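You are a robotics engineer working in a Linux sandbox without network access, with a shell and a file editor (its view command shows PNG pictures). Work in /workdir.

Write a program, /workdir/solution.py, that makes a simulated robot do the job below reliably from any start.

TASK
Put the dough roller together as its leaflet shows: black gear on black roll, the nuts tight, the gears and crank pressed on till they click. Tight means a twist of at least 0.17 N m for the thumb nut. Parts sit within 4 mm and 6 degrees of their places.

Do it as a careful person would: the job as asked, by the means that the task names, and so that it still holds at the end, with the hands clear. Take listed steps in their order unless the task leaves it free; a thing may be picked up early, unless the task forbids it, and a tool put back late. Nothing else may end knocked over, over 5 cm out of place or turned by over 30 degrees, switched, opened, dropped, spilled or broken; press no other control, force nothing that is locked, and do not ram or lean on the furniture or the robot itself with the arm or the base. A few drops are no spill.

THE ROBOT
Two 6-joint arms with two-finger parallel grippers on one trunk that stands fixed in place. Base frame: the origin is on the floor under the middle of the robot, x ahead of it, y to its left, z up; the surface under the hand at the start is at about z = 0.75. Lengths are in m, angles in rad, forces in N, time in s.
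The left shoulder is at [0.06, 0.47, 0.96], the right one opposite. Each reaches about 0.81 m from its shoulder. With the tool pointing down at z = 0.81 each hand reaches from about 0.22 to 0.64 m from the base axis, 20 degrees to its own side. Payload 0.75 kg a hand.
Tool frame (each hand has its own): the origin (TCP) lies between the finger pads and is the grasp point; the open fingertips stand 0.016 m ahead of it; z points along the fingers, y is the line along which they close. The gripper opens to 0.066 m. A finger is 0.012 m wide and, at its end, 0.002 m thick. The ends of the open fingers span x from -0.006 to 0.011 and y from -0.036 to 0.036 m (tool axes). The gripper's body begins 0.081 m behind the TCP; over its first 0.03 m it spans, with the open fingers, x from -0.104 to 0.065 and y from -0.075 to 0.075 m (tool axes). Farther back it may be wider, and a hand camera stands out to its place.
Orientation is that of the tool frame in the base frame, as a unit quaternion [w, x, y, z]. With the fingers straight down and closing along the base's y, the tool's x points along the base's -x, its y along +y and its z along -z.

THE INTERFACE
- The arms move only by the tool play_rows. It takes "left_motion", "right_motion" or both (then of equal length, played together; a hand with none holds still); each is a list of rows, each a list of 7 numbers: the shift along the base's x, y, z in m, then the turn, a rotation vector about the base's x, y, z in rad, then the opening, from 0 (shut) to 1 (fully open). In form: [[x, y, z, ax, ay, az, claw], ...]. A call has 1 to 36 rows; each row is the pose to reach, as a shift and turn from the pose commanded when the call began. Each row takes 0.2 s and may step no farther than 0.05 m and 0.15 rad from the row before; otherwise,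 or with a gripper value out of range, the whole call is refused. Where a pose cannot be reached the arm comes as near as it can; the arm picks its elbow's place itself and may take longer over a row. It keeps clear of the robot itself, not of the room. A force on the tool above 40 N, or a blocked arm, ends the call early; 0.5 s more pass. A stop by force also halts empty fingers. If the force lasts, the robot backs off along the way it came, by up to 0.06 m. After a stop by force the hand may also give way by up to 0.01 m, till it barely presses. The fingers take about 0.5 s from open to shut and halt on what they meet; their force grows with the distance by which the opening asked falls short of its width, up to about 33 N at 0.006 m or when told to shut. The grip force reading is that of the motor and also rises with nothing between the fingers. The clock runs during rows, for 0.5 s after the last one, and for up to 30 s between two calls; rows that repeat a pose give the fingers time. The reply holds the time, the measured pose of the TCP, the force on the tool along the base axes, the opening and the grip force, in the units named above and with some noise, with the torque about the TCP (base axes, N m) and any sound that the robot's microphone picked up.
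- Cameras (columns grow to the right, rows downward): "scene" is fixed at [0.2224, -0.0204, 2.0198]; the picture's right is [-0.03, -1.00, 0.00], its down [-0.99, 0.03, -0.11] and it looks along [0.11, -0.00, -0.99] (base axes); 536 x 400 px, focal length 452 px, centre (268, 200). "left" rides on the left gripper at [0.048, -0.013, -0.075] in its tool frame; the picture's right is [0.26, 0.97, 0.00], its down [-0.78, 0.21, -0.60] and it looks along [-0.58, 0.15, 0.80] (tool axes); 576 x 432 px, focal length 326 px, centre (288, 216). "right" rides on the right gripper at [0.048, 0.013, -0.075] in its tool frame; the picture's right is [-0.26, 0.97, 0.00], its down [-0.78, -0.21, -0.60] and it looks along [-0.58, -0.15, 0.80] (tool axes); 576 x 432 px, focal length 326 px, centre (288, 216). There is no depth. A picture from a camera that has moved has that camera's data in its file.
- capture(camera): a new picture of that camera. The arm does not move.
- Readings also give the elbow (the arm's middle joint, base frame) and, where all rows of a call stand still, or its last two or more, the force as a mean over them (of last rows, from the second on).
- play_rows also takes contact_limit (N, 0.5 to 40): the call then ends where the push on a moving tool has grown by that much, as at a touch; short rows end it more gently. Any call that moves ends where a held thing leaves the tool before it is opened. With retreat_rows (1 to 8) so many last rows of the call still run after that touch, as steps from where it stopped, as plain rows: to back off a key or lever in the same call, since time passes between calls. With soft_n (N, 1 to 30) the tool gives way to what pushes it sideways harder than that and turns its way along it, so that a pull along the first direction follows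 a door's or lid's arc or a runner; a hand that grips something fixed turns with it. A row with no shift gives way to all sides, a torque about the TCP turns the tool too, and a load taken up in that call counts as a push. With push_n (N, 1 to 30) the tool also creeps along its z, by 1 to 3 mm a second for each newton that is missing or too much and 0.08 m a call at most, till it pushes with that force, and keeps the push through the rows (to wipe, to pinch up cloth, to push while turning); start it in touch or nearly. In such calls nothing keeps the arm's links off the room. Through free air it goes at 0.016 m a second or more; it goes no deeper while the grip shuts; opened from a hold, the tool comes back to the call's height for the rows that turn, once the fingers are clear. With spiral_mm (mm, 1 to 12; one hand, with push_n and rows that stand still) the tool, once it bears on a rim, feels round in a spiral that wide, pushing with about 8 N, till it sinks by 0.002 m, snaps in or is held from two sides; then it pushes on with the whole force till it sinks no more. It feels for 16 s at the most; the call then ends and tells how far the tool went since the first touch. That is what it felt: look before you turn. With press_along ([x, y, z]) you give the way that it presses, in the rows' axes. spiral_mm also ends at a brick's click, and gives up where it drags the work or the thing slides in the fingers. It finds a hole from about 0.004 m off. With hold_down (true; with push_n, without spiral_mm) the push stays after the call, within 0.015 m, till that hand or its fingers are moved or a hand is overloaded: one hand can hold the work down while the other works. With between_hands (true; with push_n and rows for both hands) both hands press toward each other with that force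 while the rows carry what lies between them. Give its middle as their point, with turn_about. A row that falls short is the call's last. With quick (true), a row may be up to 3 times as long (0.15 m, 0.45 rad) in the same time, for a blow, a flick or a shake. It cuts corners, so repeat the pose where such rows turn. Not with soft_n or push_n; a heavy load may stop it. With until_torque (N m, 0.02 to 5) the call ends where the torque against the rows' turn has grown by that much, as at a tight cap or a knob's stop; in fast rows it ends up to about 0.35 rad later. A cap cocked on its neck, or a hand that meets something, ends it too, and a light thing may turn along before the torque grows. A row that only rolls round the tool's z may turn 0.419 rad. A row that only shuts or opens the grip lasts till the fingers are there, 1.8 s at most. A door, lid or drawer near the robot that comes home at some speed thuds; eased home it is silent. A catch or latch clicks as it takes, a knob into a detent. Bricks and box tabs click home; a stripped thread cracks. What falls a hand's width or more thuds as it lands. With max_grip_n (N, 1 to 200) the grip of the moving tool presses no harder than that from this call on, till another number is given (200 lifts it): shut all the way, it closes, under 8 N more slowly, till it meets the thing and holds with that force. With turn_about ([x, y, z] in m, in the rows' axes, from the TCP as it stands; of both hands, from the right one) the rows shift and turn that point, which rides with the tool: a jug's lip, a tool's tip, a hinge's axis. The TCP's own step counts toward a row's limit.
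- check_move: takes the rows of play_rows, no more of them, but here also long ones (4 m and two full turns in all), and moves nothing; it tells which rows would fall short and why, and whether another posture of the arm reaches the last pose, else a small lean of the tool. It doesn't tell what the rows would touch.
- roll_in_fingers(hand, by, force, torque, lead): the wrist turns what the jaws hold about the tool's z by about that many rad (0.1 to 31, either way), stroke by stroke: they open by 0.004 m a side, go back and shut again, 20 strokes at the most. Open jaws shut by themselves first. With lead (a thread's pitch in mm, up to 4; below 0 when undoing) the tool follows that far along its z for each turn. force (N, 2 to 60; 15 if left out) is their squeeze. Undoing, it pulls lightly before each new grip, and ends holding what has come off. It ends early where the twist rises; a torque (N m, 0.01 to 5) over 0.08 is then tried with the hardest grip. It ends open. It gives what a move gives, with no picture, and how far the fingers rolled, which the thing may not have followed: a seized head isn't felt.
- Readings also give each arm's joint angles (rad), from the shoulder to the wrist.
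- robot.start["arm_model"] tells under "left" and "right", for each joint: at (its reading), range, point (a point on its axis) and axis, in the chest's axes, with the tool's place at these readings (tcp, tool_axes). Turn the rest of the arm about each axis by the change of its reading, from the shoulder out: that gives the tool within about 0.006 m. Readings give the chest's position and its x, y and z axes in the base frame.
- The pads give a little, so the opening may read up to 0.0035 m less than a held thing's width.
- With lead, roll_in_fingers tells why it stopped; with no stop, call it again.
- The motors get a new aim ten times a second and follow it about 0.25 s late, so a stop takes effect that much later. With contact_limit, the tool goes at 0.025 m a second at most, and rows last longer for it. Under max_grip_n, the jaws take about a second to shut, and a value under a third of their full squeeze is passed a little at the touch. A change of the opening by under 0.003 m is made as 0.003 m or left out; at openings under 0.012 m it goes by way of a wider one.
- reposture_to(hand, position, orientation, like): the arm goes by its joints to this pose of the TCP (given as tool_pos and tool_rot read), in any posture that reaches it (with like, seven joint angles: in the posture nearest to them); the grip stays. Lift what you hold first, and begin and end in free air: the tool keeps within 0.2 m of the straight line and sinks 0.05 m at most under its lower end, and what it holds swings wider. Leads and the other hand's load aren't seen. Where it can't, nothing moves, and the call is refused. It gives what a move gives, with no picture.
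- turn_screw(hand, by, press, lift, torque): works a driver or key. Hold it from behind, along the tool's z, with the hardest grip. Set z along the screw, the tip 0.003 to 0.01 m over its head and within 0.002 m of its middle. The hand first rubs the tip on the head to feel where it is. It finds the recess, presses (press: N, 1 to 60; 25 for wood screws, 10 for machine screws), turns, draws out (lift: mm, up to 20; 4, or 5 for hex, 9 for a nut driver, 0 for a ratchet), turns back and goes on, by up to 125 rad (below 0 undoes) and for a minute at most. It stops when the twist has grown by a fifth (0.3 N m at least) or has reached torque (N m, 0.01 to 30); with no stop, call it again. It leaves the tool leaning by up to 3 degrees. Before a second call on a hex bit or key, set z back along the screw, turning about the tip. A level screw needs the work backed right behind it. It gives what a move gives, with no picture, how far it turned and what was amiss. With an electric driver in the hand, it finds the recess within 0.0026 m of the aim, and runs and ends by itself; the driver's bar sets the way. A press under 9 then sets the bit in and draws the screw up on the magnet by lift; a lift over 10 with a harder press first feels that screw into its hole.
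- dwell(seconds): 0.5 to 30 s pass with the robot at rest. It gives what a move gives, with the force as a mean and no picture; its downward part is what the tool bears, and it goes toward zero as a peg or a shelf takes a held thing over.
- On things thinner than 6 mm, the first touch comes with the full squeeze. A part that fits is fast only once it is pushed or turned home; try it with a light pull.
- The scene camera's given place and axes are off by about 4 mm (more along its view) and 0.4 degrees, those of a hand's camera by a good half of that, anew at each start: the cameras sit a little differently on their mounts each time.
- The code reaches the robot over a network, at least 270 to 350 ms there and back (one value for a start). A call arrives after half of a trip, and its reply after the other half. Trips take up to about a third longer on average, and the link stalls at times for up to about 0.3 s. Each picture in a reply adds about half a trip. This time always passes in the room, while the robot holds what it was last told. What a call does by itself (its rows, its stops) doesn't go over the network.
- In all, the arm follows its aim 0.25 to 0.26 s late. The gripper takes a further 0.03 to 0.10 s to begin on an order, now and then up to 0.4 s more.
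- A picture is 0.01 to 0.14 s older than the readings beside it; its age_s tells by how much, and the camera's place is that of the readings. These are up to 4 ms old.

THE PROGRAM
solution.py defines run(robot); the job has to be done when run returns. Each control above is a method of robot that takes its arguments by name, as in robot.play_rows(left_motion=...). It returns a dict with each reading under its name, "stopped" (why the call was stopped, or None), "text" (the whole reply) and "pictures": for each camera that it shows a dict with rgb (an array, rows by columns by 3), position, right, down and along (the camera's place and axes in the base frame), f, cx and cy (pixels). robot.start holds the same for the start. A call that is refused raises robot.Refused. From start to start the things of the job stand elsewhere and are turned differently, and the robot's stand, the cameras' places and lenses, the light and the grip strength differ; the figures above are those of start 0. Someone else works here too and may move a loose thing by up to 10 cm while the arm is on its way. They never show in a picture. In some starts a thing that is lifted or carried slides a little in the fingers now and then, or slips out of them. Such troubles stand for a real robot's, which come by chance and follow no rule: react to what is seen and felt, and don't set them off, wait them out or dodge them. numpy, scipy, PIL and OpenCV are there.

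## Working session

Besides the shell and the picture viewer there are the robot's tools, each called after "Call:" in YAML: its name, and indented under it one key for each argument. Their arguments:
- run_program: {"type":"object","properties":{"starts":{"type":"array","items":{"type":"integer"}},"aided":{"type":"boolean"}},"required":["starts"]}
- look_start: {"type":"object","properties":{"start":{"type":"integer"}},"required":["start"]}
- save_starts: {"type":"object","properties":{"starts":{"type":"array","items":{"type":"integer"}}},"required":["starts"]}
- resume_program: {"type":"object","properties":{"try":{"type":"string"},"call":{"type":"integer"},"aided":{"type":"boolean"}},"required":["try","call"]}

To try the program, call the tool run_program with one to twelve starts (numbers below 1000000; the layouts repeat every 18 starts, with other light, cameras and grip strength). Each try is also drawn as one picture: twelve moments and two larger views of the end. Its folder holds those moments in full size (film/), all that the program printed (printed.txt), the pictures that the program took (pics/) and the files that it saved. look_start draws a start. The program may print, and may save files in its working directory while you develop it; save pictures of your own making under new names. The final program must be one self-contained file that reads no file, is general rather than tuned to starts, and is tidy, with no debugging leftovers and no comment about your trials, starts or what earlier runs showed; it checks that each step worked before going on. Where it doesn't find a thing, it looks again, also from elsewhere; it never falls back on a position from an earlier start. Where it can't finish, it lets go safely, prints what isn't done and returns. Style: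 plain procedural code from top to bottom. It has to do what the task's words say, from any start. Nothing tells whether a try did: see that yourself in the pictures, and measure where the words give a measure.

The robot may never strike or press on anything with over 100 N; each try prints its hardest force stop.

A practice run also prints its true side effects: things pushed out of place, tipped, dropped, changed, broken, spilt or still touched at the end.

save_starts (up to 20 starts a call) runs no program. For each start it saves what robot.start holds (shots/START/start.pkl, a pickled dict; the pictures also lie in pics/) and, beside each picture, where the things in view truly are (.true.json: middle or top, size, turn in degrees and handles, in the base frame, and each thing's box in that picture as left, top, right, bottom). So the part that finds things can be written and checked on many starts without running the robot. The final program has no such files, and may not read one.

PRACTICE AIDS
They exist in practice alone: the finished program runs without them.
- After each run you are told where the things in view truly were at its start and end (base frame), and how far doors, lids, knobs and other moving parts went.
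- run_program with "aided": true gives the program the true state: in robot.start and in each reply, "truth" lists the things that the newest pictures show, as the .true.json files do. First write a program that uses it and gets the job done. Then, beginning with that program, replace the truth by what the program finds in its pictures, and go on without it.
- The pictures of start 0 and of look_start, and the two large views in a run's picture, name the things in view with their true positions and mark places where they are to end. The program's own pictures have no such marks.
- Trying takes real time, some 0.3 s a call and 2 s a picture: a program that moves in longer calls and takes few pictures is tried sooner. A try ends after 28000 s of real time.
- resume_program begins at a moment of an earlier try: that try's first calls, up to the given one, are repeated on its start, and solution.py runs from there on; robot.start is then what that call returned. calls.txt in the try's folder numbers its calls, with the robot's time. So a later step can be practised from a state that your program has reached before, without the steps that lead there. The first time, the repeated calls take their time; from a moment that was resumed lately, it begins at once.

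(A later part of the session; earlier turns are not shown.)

```bash
cd /workdir && cat src/60_moving.py src/65_survey.py dev/hooks.py dev/x1.py dev/lib.py build.sh dev/mock.py
```

```text
# ---------------------------------------------------------------- moving the arms
# The joints sag under load and stick within a band of friction. Each move aims past its goal by both, and ends with the
# aim back in the middle of the band, so that the arm stays put. What is still missing is learnt as it goes.

SAG = np.array([0, 3.5, 2.2, 12.6, 3.9, 3.4]) * 1e-3
BAND = np.array([2.6, 11, 4, 2.3, 2.6, 2.2]) * 1e-3
BAND_PER_LOAD = np.array([0, 1.23, 0.72, 0.6, 1.5, 0]) * 1e-3
LINK = {}


class Setback(Exception):
    """Something did not go as planned; the step is to be tried again."""


def call(control, **arguments):
    reply = getattr(LINK['robot'], control)(**arguments)
    take_readings(reply)
    return reply


def look(camera):
    return make_view(camera, LINK['robot'].capture(camera=camera)['pictures'][camera])


def tool_of(arm):
    return tool_pose(arm, arm['q'])


def resting_aim(arm, q):
    return q - SAG * gravity_load(arm, q) + arm['trim'].mean(0)


def reposture(arm, aim):
    """Sends the arm by its joints, which also makes its commanded pose known."""
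    T = chain(arm, aim)[0]
    x, y, z, w = Rotation.from_matrix(T[:3, :3]).as_quat().tolist()
    arm['aim'] = None
    try:
        reply = call('reposture_to', hand=arm['hand'], position=T[:3, 3].tolist(), orientation=[w, x, y, z], like=np.insert(aim, 2, 0).tolist())
    except LINK['robot'].Refused as refusal:
        raise Setback(f'posture refused: {refusal}')
    if reply['stopped']:
        raise Setback(f"stopped: {reply['stopped']}")
    arm['aim'] = aim


def play(aims, **options):
    """Plays lists of joint aims, one list of equal length for each hand that is to move."""
    for hand in aims:
        if ARMS[hand]['aim'] is None:
            reposture(ARMS[hand], resting_aim(ARMS[hand], ARMS[hand]['q']))
    hands = list(aims)
    both = np.stack([np.vstack([ARMS[hand]['aim'], aims[hand]]) for hand in hands], 1)
    flanges = np.stack([chain(ARMS[hand], both[:, k])[0] for k, hand in enumerate(hands)], 1)
    rows = []
    for k in range(1, len(both)):
        steps = np.array([difference(a, b) for a, b in zip(flanges[k], flanges[k - 1])])
        pieces = int(max(norm(steps[:, :3]).max() / 0.045, norm(steps[:, 3:]).max() / 0.14)) + 1
        rows += list(np.linspace(both[k - 1], both[k], pieces + 1)[1:])
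    for first in range(0, len(rows), 36):
        motions = {}
        for k, hand in enumerate(hands):
            arm, part = ARMS[hand], np.array(rows[first:first + 36])[:, k]
            origin = chain(arm, arm['aim'])[0]
            motions[hand + '_motion'] = [difference(T, origin).tolist() + [arm['claw']] for T in chain(arm, part)[0]]
            arm['aim'] = part[-1]
        reply = call('play_rows', **motions, **options)
        if reply['stopped'] or 'short' in reply['text']:
            for hand in hands:
                ARMS[hand]['aim'] = None
            break
    return reply


def aims_along(arm, qs, hold=2, rest=True):
    """The aims that take the joints through these angles, and the way that each joint goes last."""
    qs = np.reshape(qs, (-1, 6))
    steps = np.diff(np.vstack([arm['q'], qs]), axis=0)
    ways = np.clip(steps * np.sqrt(len(qs)) / 0.0008, -1, 1)
    band = BAND + BAND_PER_LOAD * np.abs(gravity_load(arm, qs)) + (arm['trim'][1] - arm['trim'][0]) / 2
    aims = resting_aim(arm, qs) + 0.9 * ways * band
    return np.vstack([aims] + [aims[-1]] * hold + [resting_aim(arm, qs[-1])] * rest), ways[-1]


def follow(arm, qs, learning=0.0, hold=2, **options):
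    """Moves through some postures, one a row."""
    aims, ways = aims_along(arm, qs, hold)
    reply = play({arm['hand']: aims}, **options)
    if reply['stopped']:
        raise Setback(f"stopped: {reply['stopped']}")
    missing = np.clip(np.reshape(qs, (-1, 6))[-1] - arm['q'], -0.008, 0.008)
    arm['trim'] = np.clip(arm['trim'] + learning * missing * np.array([np.clip(-ways, 0, 1), np.clip(ways, 0, 1)]) ** 2, -0.02, 0.02)
    return reply


def nearest_posture(arm, tool, like):
    options = postures(arm, tool)[0]
    distances = np.nan_to_num(np.abs(options - like).max(1), nan=9)
    if distances.min() > 0.9:
        raise Setback('out of reach')
    return options[distances.argmin()]


def straight(arm, tool, step, start=None):
    """Postures along the straight way to a tool pose."""
    q = arm['q'] if start is None else start
    origin = tool_pose(arm, q)
    change, qs = difference(tool, origin), []
    count = int(max(norm(change[:3]), 0.15 * norm(change[3:])) / step) + 1
    for share in np.arange(1, count + 1) / count:
        q = nearest_posture(arm, nudged(origin, change * share), q)
        qs.append(q)
    return np.array(qs)


def miss(arm, tool):
    gap = difference(tool, tool_of(arm))
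    return max(norm(gap[:3]), 0.08 * norm(gap[3:]))


def glide(arm, tool, step=0.012, within=None):
    """Moves the tool straight through free air and, if asked, corrects till it is within so much of the pose."""
    follow(arm, straight(arm, tool, step), 0.4)
    for _ in range(5):
        if within is None or miss(arm, tool) < within:
            break
        follow(arm, straight(arm, tool, step), 0.7)


def travel(arm, goal):
    """Takes the arm through free air to a posture."""
    corners = route(arm, goal, max(arm['width'], arm['claw'] * OPEN))
    if corners is None:
        raise Setback('no free way')
    arm['trim'] *= 0.7
    qs = np.vstack([joint_line(a, b, 0.02)[1:] for a, b in zip([arm['q']] + corners, corners)])
    tools = chain(arm, np.vstack([arm['q'], qs]))[0]
    lengths = np.maximum.reduce([norm(np.diff(tools[:, :3, 3], axis=0)) / 0.036, np.abs(np.diff(np.vstack([arm['q'], qs]), axis=0)).max(1) / 0.14,
                                 np.linalg.norm(np.diff(tools[:, :3, :3], axis=0), axis=(1, 2)) / 0.18])
    progress = np.cumsum(lengths / np.clip(np.minimum(np.cumsum(lengths), np.cumsum(lengths[::-1])[::-1]) / 2 + 0.3, 0, 1))
    qs = qs[np.unique(np.r_[np.searchsorted(progress, np.arange(1, progress[-1])), len(qs) - 1])]
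    stretched = np.abs(qs[:, 4]) < 0.2
    for part in np.split(np.arange(len(qs)), np.flatnonzero(np.diff(stretched)) + 1):
        if stretched[part[0]]:
            reposture(arm, resting_aim(arm, qs[min(part[-1] + 1, len(qs) - 1)]))
        else:
            follow(arm, qs[part], hold=1)


def set_fingers(arm, width, rows=1):
    arm['claw'] = float(np.clip(width / OPEN, 0, 1))
    return play({arm['hand']: [resting_aim(arm, arm['q']) if arm['aim'] is None else arm['aim']] * rows})


def parking_posture(arm):
    return postures(arm, pose((0.24, -0.44 * arm['side'], 1.1), np.diag([-1.0, 1, -1])))[0, 0]


def park(arm):
    if np.abs(arm['q'] - parking_posture(arm)).max() > 0.2:
        travel(arm, parking_posture(arm))


# ---------------------------------------------------------------- looking round

RNG = np.random.default_rng(1)
SPOT_IN_PICTURE = unit([0, -0.25, 1])


def viewpoints(arm, targets, distances, steepness, margin, tries=600, lowest=0):
    """Random postures in which the hand's camera looks at one of the targets from free air."""
    azimuth, elevation = RNG.uniform(0, 2 * np.pi, tries), np.radians(RNG.uniform(*steepness, tries))
    R = turns(2, azimuth) @ turns(1, np.pi / 2 + elevation) @ turns(2, RNG.uniform(0, 2 * np.pi, tries))
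    eyes = np.reshape(targets, (-1, 3))[RNG.integers(np.size(targets) // 3, size=tries)] - R[:, :, 2] * RNG.uniform(*distances, (tries, 1))
    tools = poses(eyes, R @ upright_turn(SPOT_IN_PICTURE)) @ inv(arm['mount'])
    qs = postures(arm, tools[(tools[:, 2, :] @ np.c_[hand_points(OPEN), np.ones(120)].T).min(1) > lowest]).reshape(-1, 6)
    qs = qs[(np.abs(qs[:, 4]) > 0.3) & (np.abs(qs[:, 3]) < 1.9) & (qs[:, 2] > 0.45)][:tries // 4]
    return qs[clearance(arm, qs, OPEN, obstacles()[::4]) > margin] if len(qs) else qs


def joint_distance(qs, q):
    return norm((qs - q) * (2, 2, 1.5, 1, 1.5, 0.6))


def visit(arm, qs):
    """Takes a picture from each posture that can be reached, the nearest first."""
    views, qs = [], list(qs)
    park(other_arm(arm))
    while qs:
        try:
            travel(arm, qs.pop(int(joint_distance(np.array(qs), arm['q']).argmin())))
            views.append(look(arm['hand']))
        except Setback:
            pass
    return views


def sharpness_over(view, cells):
    rays = view['T'][:3, 3] - cells
    return in_sight(view, cells) * np.minimum(0.36 / norm(rays), 1) ** 2 * unit(rays)[:, 2] ** 2


def sweep(arm, cells, wanted, count):
    """Pictures that between them show these cells of the table; wanted tells how much each cell still needs."""
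    qs = viewpoints(arm, cells, (0.3, 0.42), (55, 90), 0.025, 1500, 0.93)
    if not len(qs):
        return []
    covers = np.array([sharpness_over(dict(arm['sample view'], T=T), cells) for T in tool_pose(arm, qs) @ arm['mount']])
    chosen = []
    for _ in range(count):
        best = np.argmax(covers @ wanted)
        chosen.append(qs[best])
        wanted *= 1 - 0.75 * covers[best]
        covers[joint_distance(qs, qs[best]) < 0.6] = 0
    return visit(arm, chosen)


def table_cells():
    cells = MAP[::8, ::8].reshape(-1, 3).astype(float)
    return cells[on_table(cells, 0) & (cells[:, 0] < TABLE['near'] + 0.53) & (cells[:, 1] < TABLE['right'] + 1.13)]


def survey():
    """Finds the frame and what stands round it, calibrates both arms on them and returns pictures of the whole table."""
    for arm in ARMS.values():
        reposture(arm, resting_aim(arm, arm['q']) - (0, 0.15, 0, 0, 0, 0))
        reposture(arm, resting_aim(arm, parking_posture(arm)))
    scene = look('scene')
    TABLE.update(right=-0.75)
    frame = find_landmark(scene, 'frame', clues([scene], KINDS['frame'], 1, 0.07)[0], 0.06, 36)
    for name, offset, reach in (('rack board', (0, 0.29, 0), 0.11), ('gear board', (0, -0.35, 0), 0.11), ('leaflet', (0.29, -0.04, 0), 0.12)):
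        find_landmark(scene, name, frame['T'][:3, 3] + offset, reach, 26)
    TABLE.update(right=-0.56)
    views = [scene]
    sightings = sightings_of(frame, views, fit(views, frame['shape'], frame['T'], belief(LYING_FLAT), (3, 2), doubt=3))
    for arm in ARMS.values():
        qs = viewpoints(arm, middle_of(frame), (0.27, 0.36), (42, 90), 0.028, 2000, 0.96)
        chosen = [qs[joint_distance(qs, arm['q']).argmin()]]
        while len(chosen) < 6:
            chosen.append(qs[np.min([joint_distance(qs, q) for q in chosen], 0).argmax()])
        seen = visit(arm, chosen)
        find_mount(arm, seen)
        arm['sample view'] = dict(seen[0], image=None, joints=dict(seen[0]['joints']))
        sightings += [sighting for view in seen for sighting in sight_frame(frame, view)]
        views += seen
    calibrate(sightings, views)
    find_table(views)
    cells = table_cells()
    wanted = np.prod([1 - 0.5 * sharpness_over(view, cells) for view in views], 0)
    for arm, count in ((ARMS['right'], 7), (ARMS['left'], 4)):
        views += sweep(arm, cells, wanted, count)
    for reaches in ((8, 6, 4, 3, 2), (3, 2)):
        sightings = []
        for thing in things_named('frame', 'rack board', 'gear board'):
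            others = [other for other in THINGS if other is not thing]
            sightings += sightings_of(thing, views, fit(views, thing['shape'], thing['T'], belief(LYING_FLAT), reaches, others, 3))
        calibrate(sightings, views)
    find_table(views)
    return views


# ======== dev hooks
import pickle, time, traceback, sys
np.set_printoptions(precision=2, suppress=True, linewidth=170)
LOGF = open('log.pkl', 'wb'); TR = open('trace.txt', 'w', buffering=1); NOW = dict(clock=0, calls=0, pics=0, read=None, truth=None)
def note(*a): print(f"[{NOW['calls']} {NOW['clock']:.0f}s cpu{time.process_time():.0f} p{NOW['pics']}]", *a, file=TR)
def keep(**d): pickle.dump(d, LOGF); LOGF.flush()
def state():
    return dict(arms={h: {k: v for k, v in a.items() if k not in ('held', 'sample view')} for h, a in ARMS.items()}, scene=SCENE_CALIBRATION.copy(), table=dict(TABLE), casts=dict(CASTS),
                things=[dict({k: v for k, v in t.items() if k not in ('shape', 'views')}, name=t['shape']['name']) for t in THINGS], held={h: [t is a['held'] for t in THINGS] for h, a in ARMS.items()})
class Spy:
    def __init__(s, r): s.r = r; s.Refused = r.Refused; s.start = r.start; NOW['read'] = r.start
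    def __getattr__(s, name):
        def f(**kw):
            NOW['calls'] += 1
            try: r = getattr(s.r, name)(**kw)
            except s.Refused as e: note('REFUSED', name, e); raise
            if r.get('truth'): NOW['truth'] = r['truth']
            if name == 'capture':
                p = dict(r['pictures'][kw['camera']]); p['rgb'] = cv2.imencode('.png', p['rgb'])[1]
                keep(cam=kw['camera'], pic=p, read={k: v for k, v in NOW['read'].items() if k not in ('pictures', 'arm_model', 'truth')}, truth=r.get('truth'), state=state(), call=NOW['calls'], where=[f.name for f in traceback.extract_stack()[-7:-1]])
                NOW['pics'] += 1
            else:
                NOW['read'] = r; NOW['clock'] = r['clock']
                extra = [l for l in r['text'].split('\n') if not l.startswith(('left_', 'right_', 'clock', 'chest')) and l.strip()]
                if r['stopped'] or extra != NOW.get('extra') or name not in ('play_rows', 'reposture_to'): note(name, r['stopped'], ' | '.join(extra)[:400])
                NOW['extra'] = extra
            return r
        return f
def begin(robot):
    LINK['robot'] = Spy(robot); set_up_arms(robot.start)
def run(robot):
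    begin(robot)
    try: experiment(robot)
    except BaseException: note(traceback.format_exc()); print('EXC', traceback.format_exc().split('\n')[-2][:150])
    keep(cam='state', state=state())
def experiment(robot):
    views = survey()
    keep(cam='state', state=state())
    print('survey', NOW['clock'], len(views), TABLE, round(time.process_time()))
    rec = []
    fr = things_named('frame')[0]
    for h, arm in ARMS.items():
        park(other_arm(arm))
        for k in range(3):
            T = pose((RNG.uniform(0.35, 0.46), -arm['side'] * RNG.uniform(0.07, 0.2), 0.96), turn(EZ * RNG.uniform(-1.5, 1.5)) @ np.diag([-1., 1, -1]))
            travel(arm, postures(arm, T)[0, 0]); out = [miss(arm, T)]
            for shift in ((0, 0, 0), (0, 0, -0.03), (0, 0, -0.005), (0.002, 0.001, 0), (0, -0.001, 0), (0, 0, -0.01), (0, 0, 0.02)):
                T = shifted(T, shift); row = []
                for i in range(4):
                    q0 = arm['q']; qs = straight(arm, T, 0.012); follow(arm, qs, 0.7 if i else 0.4); row.append(miss(arm, T) * 1000)
                    rec.append((h, q0, qs[-1], arm['q'], arm['trim'].copy(), gravity_load(arm, arm['q'])))
                    if row[-1] < 0.3: break
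                out.append(np.round(row, 1))
            call('dwell', seconds=3); note(h, *out, 'after dwell', miss(arm, T) * 1000)
    pickle.dump(rec, open('rec.pkl', 'wb'))
import sys,glob,time,pickle; sys.path.insert(0,'/workdir/dev')
for f in sorted(glob.glob('/workdir/src/*.py')): exec(compile(open(f).read(),f,'exec'))
from lg import load,grid
np.set_printoptions(precision=2,suppress=True,linewidth=170)
def show(view,items,sc=1,size=None,centre=None,others=(),cols=((255,0,255),(0,255,0),(0,200,255))):
    im=np.clip((view['image']/15.)**2-8,0,255);im=(255*(im/255)**0.8).astype(np.uint8)
    im[view['free']==0]=im[view['free']==0]*[1,0.8,0.8]
    if size is None: o=np.zeros(2);size=im.shape[1::-1]
    else:
        if centre is None: centre=project(view,apply(items[0][1],items[0][0]['middle']))[0]
        o=np.array(centre)-np.array(size)/2
    im=cv2.warpAffine(im,np.array([[sc,0,-o[0]*sc],[0,sc,-o[1]*sc]]),(int(size[0]*sc),int(size[1]*sc)),flags=cv2.INTER_CUBIC)
    for it in items:
        sh,T=it[:2];idx=edges_in_view(view,sh,T,[t for t in others if t['T'] is not T])[0]
        if len(idx)==0: continue
        for p in (project(view,apply(T,sh['edge'][idx]))[0]-o)*sc: cv2.circle(im,tuple(int(x) for x in np.round(p*16)),int(8+3*min(sc,2)),cols[it[2] if len(it)>2 else 0],-1,cv2.LINE_AA,4)
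    return im
def views11(n):
    L=load(f'/workdir/runs/011_start{n}/log.pkl');CASTS.clear();THINGS.clear();set_up_arms(L[0]['start']);return L
def view_of(l):
    take_readings(l['read']);return make_view(l['cam'],l['pic'])
def calibrated(n):
    L=views11(n);c,s,T=pickle.load(open(f'/workdir/dev/cal{n}.pkl','rb'));SCENE_CALIBRATION[:]=s
    for h in c: ARMS[h]['calibration'],ARMS[h]['mount']=c[h]
    V=[view_of(l) for l in L[1:]]
    for v,l in zip(V,L[1:]): v['tag']=l['tag'];v['l']=l
    return V,T
def rect(V,T,lo,hi,z,sc=2,step=20):
    # best-view mosaic on plane z of frame T (mm); picture right=+x, up=+y
    a=np.arange(lo[0],hi[0],1/sc);b=np.arange(hi[1],lo[1],-1/sc)
    P=apply(T,np.insert(np.stack(np.meshgrid(a,b),-1),2,z,axis=2)*MM);best=np.zeros(P.shape[:2]);out=np.zeros(P.shape,np.uint8)
    for v in V:
        uv,d=project(v,P);r=v['T'][:3,3]-P;w=in_sight(v,P)*v['f']/norm(r)*unit(r)[...,2]**4
        im=pixels(v['image'],uv);out[w>best]=im[w>best];best=np.maximum(best,w)
    out=(255*(np.clip((out/15.)**2-8,0,255)/255)**0.8).astype(np.uint8)
    for x in np.arange(np.ceil(lo[0]/step)*step,hi[0],step):
        for y in np.arange(np.ceil(lo[1]/step)*step,hi[1],step): cv2.circle(out,(int((x-lo[0])*sc),int((hi[1]-y)*sc)),1,(255,0,255),-1)
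        if x%(2*step)==0: cv2.putText(out,f'{x:.0f}',(int((x-lo[0])*sc)-10,out.shape[0]-3),0,0.35,(0,0,255),1,cv2.LINE_AA)
    for y in np.arange(np.ceil(lo[1]/step)*step,hi[1],step):
        if y%(2*step)==0: cv2.putText(out,f'{y:.0f}',(1,int((hi[1]-y)*sc)+4),0,0.35,(0,0,255),1,cv2.LINE_AA)
    return out
def flat(x,y,yaw=-90,z=0.75): return pose((x,y,z),turn(EZ*np.radians(yaw)))
#!/bin/bash
# ./build.sh [dev script]  -> solution.py
cd /workdir; if [ -n "$1" ]; then cat src/*.py dev/hooks.py "$@" > solution.py; else cat src/*.py > solution.py; fi; python3 -m py_compile solution.py && wc -l solution.py
# kinematics-only mock with a flat-shaded renderer: catches plain code errors offline.  usage: mock.py N(things of run 11)
import sys,os,pickle,runpy,numpy as np,cv2
from scipy.spatial.transform import Rotation
os.makedirs('/tmp/mock',exist_ok=True);os.chdir('/tmp/mock')
G={};exec(compile(open('/workdir/solution.py').read(),'solution.py','exec'),G);globals().update({k:G[k] for k in('chain','pose','inv','apply','nudged','postures','KINDS','unit','norm','faces_of','box','finger_poses','turn')})
n=int(sys.argv[1]);START=pickle.load(open(f'/workdir/shots/{n}/start.pkl','rb'))
W=[dict(name=a,T=T) for a,T in pickle.load(open(f'/workdir/dev/things{n}.pkl','rb'))]
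COL=dict(teal=(60,150,130),red=(190,50,45),yellow=(220,175,30),wood=(200,160,105),black=(45,45,48),steel=(200,200,205),white=(240,240,238))
G['set_up_arms'](START);A={h:dict(a,calibration=np.zeros(24),w=0.066) for h,a in G['ARMS'].items()}
near=min(apply(w['T'],KINDS[w['name']]['corners'])[:,0].min() for w in W if 'board' in w['name'])-0.035
def render(T,f,size):
    S=2;im=np.full((size[0]*S,size[1]*S,3),100,np.uint8);F=[]
    items=[(box(near*1000,near*1000+800,-690 if n in(4,5) else -640,560,725,750),(150,150,150),-2)]
    for w in W:
        sh=KINDS[w['name']]
        for k,s in enumerate(sh['solids']):
            d=norm(sh['skin']-s.mean((0,1)));c=sh['colour'][np.argmin(np.abs(G['depth_outside'](dict(planes=faces_of(s),starts=[0]),sh['skin'])))]
            items.append((apply(w['T'],s),COL[c],-1 if k==0 and w['name'] in('frame','rack board','gear board') else 0))
    for a in A.values():
        for M in finger_poses(chain(a,a['q'])[0],a['w']): items.append((apply(M,KINDS['finger']['solids'][0]),(30,30,30),0))
    for s,c,lay in items:
        m=s.shape[1];pl=faces_of(s)
        for P,p in zip([np.array([s[0,i],s[0,(i+1)%m],s[1,(i+1)%m],s[1,i]]) for i in range(m)]+[s[0],s[1]],pl):
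            if p[:3]@T[:3,3]>p[3]:
                C=apply(inv(T),P);o=[]
                for a,b in zip(C,np.roll(C,-1,0)):
                    if a[2]>.005:o.append(a)
                    if (a[2]>.005)!=(b[2]>.005):o.append(a+(b-a)*(.005-a[2])/(b[2]-a[2]))
                if len(o)>2: C=np.array(o);F.append((lay,-norm(C.mean(0)),(C[:,:2]/C[:,2:]*f+np.array(size[::-1])/2)*S-0.5,np.array(c)*(0.65+0.35*p[:3]@unit([.4,.25,1]))))
    for _,_,uv,c in sorted(F,key=lambda x:x[:2]): cv2.fillConvexPoly(im,np.clip(uv*4,-1e6,1e6).round().astype(np.int32),c.tolist(),cv2.LINE_8,2)
    return cv2.resize(im,size[::-1],interpolation=cv2.INTER_AREA)
class Robot:
    class Refused(Exception): pass
    start=START;clock=0
    def reply(s):
        r=dict(clock=round(s.clock,1),stopped=None,text='')
        for h,a in A.items():
            T=chain(a,a['q'])[0];x,y,z,w=Rotation.from_matrix(T[:3,:3]).as_quat()
            r.update({h+'_tool_pos':T[:3,3].tolist(),h+'_tool_rot':[w,x,y,z],h+'_joint angles':np.insert(a['q'],2,0).tolist(),h+'_gripper_width':a['w']})
        return r
    def go(s,a,T,like):
        q=postures(a,T)[0];d=np.nan_to_num(np.abs(q-like).max(1),nan=9)
        if d.min()>8: print('mock: unreachable');return
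        a['cmd']=T;a['qc']=q[d.argmin()];g=G['gravity_load'](a,a['qc']);c=a['qc']+G['SAG']*g;b=G['BAND']+G['BAND_PER_LOAD']*abs(g);a['q']=np.clip(a['q'],c-b,c+b)
    def reposture_to(s,hand,position,orientation,like):
        w,x,y,z=orientation;s.go(A[hand],pose(position,Rotation.from_quat([x,y,z,w]).as_matrix()),np.delete(like,2));s.clock+=3;return s.reply()
    def play_rows(s,**kw):
        for h,a in A.items():
            if h+'_motion' in kw:
                R=np.array(kw[h+'_motion']);d=np.diff(np.vstack([np.zeros(7),R]),axis=0);assert len(R)<=36 and norm(d[:,:3]).max()<=.05
                assert max(norm(G['turn_vector'](turn(x[3:6])@turn(y[3:6]).T)) for x,y in zip(R,np.vstack([np.zeros(7),R])))<=.15
                T=a['cmd']
                for r in R: s.go(a,nudged(T,r[:6]),a['qc'])
                a['w']=R[-1,6]*0.066
        s.clock+=0.85+0.2*len(R);return s.reply()
    def dwell(s,seconds): s.clock+=seconds;return s.reply()
    def capture(s,camera):
        p=dict(START['pictures'][camera]);T=G['camera_as_given'](p)
        if camera in A: a=A[camera];T=chain(a,a['q'])[0]@a['given mount'];p.update(position=T[:3,3],right=T[:3,0],down=T[:3,1],along=T[:3,2]);T=chain(a,a['q'])[0]@a['mount']
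        p['rgb']=render(T,p['f'],p['rgb'].shape[:2]);cv2.imwrite('/tmp/mock/last.png',p['rgb'][...,::-1]);return dict(pictures={camera:p})
G['run'](Robot());print(open('trace.txt').read()[-int(sys.argv[2]) if len(sys.argv)>2 else -1500:])
```

Call:
run_program:
  starts: [9,12]
  aided: true

```text
start 9: the program ran to its end; ended at 532 s after 242 calls; force stops 0; side effects: none; picture: runs/013_start9/film.png
truly, at the start (base frame, m): roller frame middle [0.504, -0.018, 0.807], turned -95.0 degrees; flour catcher middle [0.681, -0.084, 0.759], turned 106.0 degrees; finger guard middle [0.671, 0.073, 0.752], turned 37.0 degrees; feed chute middle [0.691, 0.279, 0.769], turned -121.0 degrees; bearing block middle [0.366, -0.484, 0.771], turned -37.0 degrees; clamp bar middle [0.371, -0.324, 0.768], turned -4.0 degrees; bearing block middle [0.36, -0.144, 0.763], turned 147.0 degrees; clamp bar middle [0.425, -0.4, 0.768], turned -90.0 degrees; drive roll middle [0.387, 0.31, 0.779], turned 172.0 degrees; idler roll middle [0.45, 0.316, 0.779], turned 172.0 degrees; gear cover middle [0.571, -0.525, 0.814], turned -163.0 degrees; thumb nut middle [0.475, -0.294, 0.766], turned -80.0 degrees; thumb nut middle [0.757, -0.427, 0.758], turned 11.0 degrees; thumb nut middle [0.419, -0.334, 0.766], turned 20.0 degrees; thumb nut middle [0.674, -0.378, 0.761], turned -29.0 degrees; white roll gear middle [0.495, -0.46, 0.775], turned 180.0 degrees
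truly, at the end (base frame, m): roller frame middle [0.504, -0.018, 0.807], turned -95.0 degrees; flour catcher middle [0.681, -0.084, 0.759], turned 106.0 degrees; finger guard middle [0.671, 0.073, 0.752], turned 37.0 degrees; feed chute middle [0.691, 0.279, 0.769], turned -121.0 degrees; bearing block middle [0.366, -0.484, 0.771], turned -37.0 degrees; clamp bar middle [0.371, -0.324, 0.768], turned -4.0 degrees; bearing block middle [0.36, -0.144, 0.763], turned 147.0 degrees; clamp bar middle [0.425, -0.4, 0.768], turned -90.0 degrees; drive roll middle [0.387, 0.31, 0.779], turned 172.0 degrees; idler roll middle [0.45, 0.316, 0.779], turned 172.0 degrees; gear cover middle [0.571, -0.525, 0.814], turned -163.0 degrees; thumb nut middle [0.475, -0.294, 0.766], turned -80.0 degrees; thumb nut middle [0.757, -0.427, 0.758], turned 11.0 degrees; thumb nut middle [0.419, -0.334, 0.766], turned 20.0 degrees; thumb nut middle [0.674, -0.378, 0.761], turned -29.0 degrees; white roll gear middle [0.495, -0.46, 0.775], turned 180.0 degrees
survey 181.8 23 {'near': np.float64(0.2970000000000001), 'right': np.float64(-0.693), 'depth': 0.8, 'length': 1.2} 10

start 12: the program ran to its end; ended at 507 s after 240 calls; force stops 0; side effects: none; picture: runs/013_start12/film.png
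truly, at the start (base frame, m): roller frame middle [0.548, 0.035, 0.807], turned -85.0 degrees; flour catcher middle [0.631, -0.186, 0.767], turned -58.0 degrees; finger guard middle [0.73, 0.306, 0.752], turned 88.0 degrees; feed chute middle [0.706, 0.173, 0.769], turned 60.0 degrees; bearing block middle [0.4, -0.057, 0.763], turned 22.0 degrees; clamp bar middle [0.41, -0.244, 0.768], turned -166.0 degrees; bearing block middle [0.442, -0.523, 0.767], turned -153.0 degrees; clamp bar middle [0.483, -0.345, 0.768], turned -90.0 degrees; drive roll middle [0.411, 0.321, 0.779], turned 178.0 degrees; idler roll middle [0.473, 0.333, 0.779], turned 178.0 degrees; gear cover middle [0.801, -0.405, 0.806], turned 131.0 degrees; thumb nut middle [0.603, -0.577, 0.758], turned -108.0 degrees; thumb nut middle [0.443, -0.435, 0.766], turned -88.0 degrees; thumb nut middle [0.621, -0.494, 0.766], turned -18.0 degrees; thumb nut middle [0.682, -0.392, 0.766], turned -180.0 degrees; white roll gear middle [0.553, -0.405, 0.775], turned 180.0 degrees
truly, at the end (base frame, m): roller frame middle [0.548, 0.035, 0.807], turned -85.0 degrees; flour catcher middle [0.631, -0.186, 0.767], turned -58.0 degrees; finger guard middle [0.73, 0.306, 0.752], turned 88.0 degrees; feed chute middle [0.706, 0.173, 0.769], turned 60.0 degrees; bearing block middle [0.4, -0.057, 0.763], turned 22.0 degrees; clamp bar middle [0.41, -0.244, 0.768], turned -166.0 degrees; bearing block middle [0.442, -0.523, 0.767], turned -153.0 degrees; clamp bar middle [0.483, -0.345, 0.768], turned -90.0 degrees; drive roll middle [0.411, 0.321, 0.779], turned 178.0 degrees; idler roll middle [0.473, 0.333, 0.779], turned 178.0 degrees; gear cover middle [0.801, -0.405, 0.806], turned 131.0 degrees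; thumb nut middle [0.603, -0.577, 0.758], turned -108.0 degrees; thumb nut middle [0.443, -0.435, 0.766], turned -88.0 degrees; thumb nut middle [0.621, -0.494, 0.766], turned -18.0 degrees; thumb nut middle [0.682, -0.392, 0.766], turned -180.0 degrees; white roll gear middle [0.553, -0.405, 0.775], turned 180.0 degrees
survey 170.5 24 {'near': np.float64(0.34700000000000014), 'right': np.float64(-0.6399999999999999), 'depth': 0.8, 'length': 1.2} 9
```

```bash
cd /workdir && cat runs/013_start9/trace.txt | cut -c1-420 | head -60; echo; cat runs/013_start12/trace.txt | cut -c1-420 | head -40; ls runs/013_start9; tail -5 runs/013_start9/calls.txt | cut -c1-300
```

```text
[1 1s cpu2 p0] reposture_to None 
[6 12s cpu2 p1] play_rows None left joints allow a turn about the tool's z of: [2.967, -2.967]
[8 20s cpu2 p2] play_rows None left joints allow a turn about the tool's z of: [0.175, -5.76]
[10 24s cpu2 p3] play_rows None left joints allow a turn about the tool's z of: [0.349, -5.585]
[12 29s cpu3 p4] play_rows None left joints allow a turn about the tool's z of: [0.698, -5.411]
[14 38s cpu3 p5] play_rows None left joints allow a turn about the tool's z of: [4.189, -1.92]
[15 42s cpu3 p5] play_rows None left joints allow a turn about the tool's z of: [5.76, -0.349]
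[17 46s cpu3 p6] play_rows None left joints allow a turn about the tool's z of: [5.934, 0.0]
[19 54s cpu4 p7] play_rows None left joints allow a turn about the tool's z of: [3.142, -2.793]
[20 56s cpu4 p7] play_rows None right hand out of reach, approached as far as the arm can: row 6 (row 6: the arm can't take that pose from this posture; short by 0.02 m and 0.07 rad) | right joints allow a turn about the tool's z of: [3.142, -3.665]
[22 59s cpu5 p8] reposture_to None 
[23 67s cpu5 p8] play_rows None right joints allow a turn about the tool's z of: [4.887, -1.047]
[24 70s cpu5 p8] play_rows None right joints allow a turn about the tool's z of: [4.538, -1.396]
[26 75s cpu6 p9] play_rows None right joints allow a turn about the tool's z of: [4.363, -1.571]
[28 84s cpu6 p10] play_rows None right joints allow a turn about the tool's z of: [0.873, -5.061]
[29 86s cpu6 p10] play_rows None right joints allow a turn about the tool's z of: [0.698, -5.236]
[31 94s cpu6 p11] play_rows None right joints allow a turn about the tool's z of: [3.316, -2.793]
[32 97s cpu6 p11] play_rows None right joints allow a turn about the tool's z of: [3.665, -2.443]
[33 99s cpu6 p11] reposture_to None 
[34 104s cpu6 p11] play_rows None right joints allow a turn about the tool's z of: [5.585, -0.524]
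[37 110s cpu7 p12] reposture_to None 
[38 114s cpu7 p12] play_rows None right joints allow a turn about the tool's z of: [5.585, -0.524]
[40 118s cpu7 p13] play_rows None right joints allow a turn about the tool's z of: [5.411, -0.524]
[42 123s cpu7 p14] play_rows None right joints allow a turn about the tool's z of: [4.363, -1.571]
[44 132s cpu7 p15] play_rows None right joints allow a turn about the tool's z of: [1.047, -4.887]
[45 135s cpu7 p15] play_rows None right joints allow a turn about the tool's z of: [0.175, -5.934]
[47 138s cpu7 p16] play_rows None right joints allow a turn about the tool's z of: [0.524, -5.411]
[51 147s cpu7 p18] play_rows None right joints allow a turn about the tool's z of: [0.175, -5.76]
[53 154s cpu8 p19] play_rows None right joints allow a turn about the tool's z of: [2.793, -3.142]
[54 162s cpu8 p19] play_rows None left joints allow a turn about the tool's z of: [0.349, -5.76]
[56 165s cpu8 p20] play_rows None left joints allow a turn about the tool's z of: [0.349, -5.585]
[60 177s cpu8 p22] play_rows None left joints allow a turn about the tool's z of: [3.84, -2.269]
[61 182s cpu8 p22] play_rows None left joints allow a turn about the tool's z of: [5.236, -0.698]
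[63 189s cpu10 p23] play_rows None left joints allow a turn about the tool's z of: [4.538, -1.396]
[92 242s cpu10 p23] dwell None 
[92 242s cpu10 p23] left 0.00405860860586651 [3.5 2.3 1.5 0.7] [0.4 0.9 0.8 0.6] [2.  1.2 1.5 0.8] [0.5 1.1 0.8 1.4] [0.6 1.6 1.2 1.2] [1.5 1.2 0.9 1.7] [4.6 1.1 1.2 3.4] after dwell 3.2817525995859342
[93 245s cpu10 p23] play_rows None left joints allow a turn about the tool's z of: [3.84, -2.269]
[122 298s cpu10 p23] dwell None 
[122 298s cpu10 p23] left 0.0006921978282064684 [1.  0.4 1.2 1.4] [0.4 0.3 0.5 0.6] [1.5 1.  0.5 0.4] [1.4 1.1 1.1 1.6] [2.1 1.  1.4 1.3] [0.7 0.8 0.7 2.7] [1.6 1.2 0.8 1. ] after dwell 1.0661440730021805
[123 302s cpu10 p23] play_rows None left joints allow a turn about the tool's z of: [5.236, -0.873]
[152 355s cpu11 p23] dwell None 
[152 355s cpu11 p23] left 0.0008129687009476293 [0.9 1.4 0.7 1.2] [2.5 1.3 0.6 0.3] [0.9 1.2 1.  1.1] [0.4 2.6 1.4 0.7] [0.8 2.5 3.  0.3] [2.8 1.5 0.3 0.2] [1.6 1.5 1.1 1.2] after dwell 1.0839138490603641
[153 360s cpu11 p23] play_rows None left joints allow a turn about the tool's z of: [3.142, -2.793]
[154 364s cpu11 p23] play_rows None right joints allow a turn about the tool's z of: [3.316, -2.618]
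[182 415s cpu11 p23] dwell None 
[182 415s cpu11 p23] right 0.0032442472655256015 [1.5 1.6 1.2 1.4] [2.8 0.7 0.8 0.7] [3.3 2.4 1.3 0.8] [1.2 0.8 1.2 1.4] [0.5 0.6 0.4 0.3] [1.4 0.4 0.3] [2.6 0.5 1.2 2.2] after dwell 1.38861862688612
[183 422s cpu11 p23] play_rows None right joints allow a turn about the tool's z of: [1.222, -4.712]
[212 475s cpu11 p23] dwell None 
[212 475s cpu11 p23] right 0.0007260127932044237 [0.9 0.8 2.3 1.9] [1.4 3.9 1.8 1.8] [1.9 2.1 1.5 2.8] [0.8 1.  0.3 1.8] [1.5 0.9 1.8 0.8] [1.4 2.1 0.9 2. ] [0.7 0.9 0.5 1.9] after dwell 1.7587725497866278
[213 478s cpu11 p23] play_rows None right joints allow a turn about the tool's z of: [2.094, -3.84]
[242 532s cpu11 p23] dwell None 
[242 532s cpu11 p23] right 0.0028548934966643397 [1.7 0.4 0.5 1.2] [2.4 1.1 1.  0.8] [2.2 1.7 2.2 1. ] [1.4 1.7 2.1 2.2] [1.9 1.8 1.9 0.7] [2.6 2.1 0.9 1.2] [2.8 1.  1.  1.1] after dwell 1.245010733470864

[1 1s cpu2 p0] reposture_to None 
[6 11s cpu2 p1] play_rows None left joints allow a turn about the tool's z of: [2.793, -3.142]
[8 18s cpu2 p2] play_rows None left joints allow a turn about the tool's z of: [5.76, -0.349]
[10 23s cpu2 p3] play_rows None left joints allow a turn about the tool's z of: [5.934, 0.0]
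[12 32s cpu3 p4] play_rows None left joints allow a turn about the tool's z of: [2.793, -3.142]
[13 38s cpu3 p4] play_rows None left joints allow a turn about the tool's z of: [0.524, -5.411]
[15 42s cpu3 p5] play_rows None left joints allow a turn about the tool's z of: [0.175, -5.76]
[17 51s cpu3 p6] play_rows None left joints allow a turn about the tool's z of: [2.269, -3.84]
[18 54s cpu3 p6] play_rows None left joints allow a turn about the tool's z of: [2.618, -3.491]
[19 56s cpu3 p6] reposture_to None 
[20 62s cpu3 p6] play_rows None left joints allow a turn about the tool's z of: [4.887, -1.222]
[22 67s cpu4 p7] play_rows None left joints allow a turn about the tool's z of: [4.538, -1.571]
[23 68s cpu4 p7] reposture_to None 
[24 74s cpu4 p7] play_rows None left joints allow a turn about the tool's z of: [3.142, -2.793]
[25 79s cpu4 p7] play_rows None right joints allow a turn about the tool's z of: [2.443, -3.491]
[27 84s cpu4 p8] play_rows None right joints allow a turn about the tool's z of: [0.349, -5.76]
[29 88s cpu4 p9] play_rows None right joints allow a turn about the tool's z of: [0.175, -5.76]
[31 96s cpu4 p10] play_rows None right joints allow a turn about the tool's z of: [3.316, -2.793]
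[32 102s cpu4 p10] play_rows None right joints allow a turn about the tool's z of: [5.236, -0.698]
[34 106s cpu4 p11] play_rows None right joints allow a turn about the tool's z of: [4.538, -1.571]
[36 110s cpu4 p12] play_rows None right joints allow a turn about the tool's z of: [4.887, -1.222]
[37 111s cpu4 p12] reposture_to None 
[38 114s cpu4 p12] play_rows None right joints allow a turn about the tool's z of: [5.411, -0.524]
[40 118s cpu6 p13] play_rows None right joints allow a turn about the tool's z of: [5.585, -0.698]
[41 120s cpu6 p13] reposture_to None 
[42 123s cpu6 p13] play_rows None right joints allow a turn about the tool's z of: [5.411, -0.524]
[46 129s cpu6 p15] play_rows None right joints allow a turn about the tool's z of: [5.934, -0.175]
[48 133s cpu6 p16] play_rows None right joints allow a turn about the tool's z of: [4.538, -1.396]
[50 138s cpu6 p17] play_rows None right joints allow a turn about the tool's z of: [2.618, -3.491]
[52 143s cpu6 p18] play_rows None right joints allow a turn about the tool's z of: [0.873, -5.061]
[54 146s cpu6 p19] play_rows None right joints allow a turn about the tool's z of: [1.571, -4.363]
[56 152s cpu6 p20] play_rows None right joints allow a turn about the tool's z of: [2.793, -3.142]
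[57 154s cpu6 p20] play_rows None left joints allow a turn about the tool's z of: [3.142, -2.793]
[59 163s cpu6 p21] play_rows None left joints allow a turn about the tool's z of: [0.175, -5.76]
[66 181s cpu9 p24] play_rows None left joints allow a turn about the tool's z of: [3.142, -2.793]
[67 186s cpu9 p24] play_rows None left joints allow a turn about the tool's z of: [4.712, -1.396]
[95 236s cpu9 p24] dwell None 
[95 236s cpu9 p24] left 0.0027078323352773743 [1.3 0.4 0.8 0.9] [1.2 0.9 0.6 1. ] [1.2 0.9 0.4 1.4] [0.9 0.6 0.2] [1.9 0.4 0.9 0.3] [1.  0.6 0.4 0.6] [0.4 0.6 0.6 0.7] after dwell 0.7029252677229277
[96 239s cpu9 p24] play_rows None left joints allow a turn about the tool's z of: [3.84, -2.094]
[121 284s cpu9 p24] dwell None 
calls.txt
film
film.png
log.pkl
pics
printed.txt
rec.pkl
solution.py
trace.txt
238 522.8 s play_rows
239 524.5 s play_rows
240 526.3 s play_rows
241 528.0 s play_rows
242 532.0 s dwell
```

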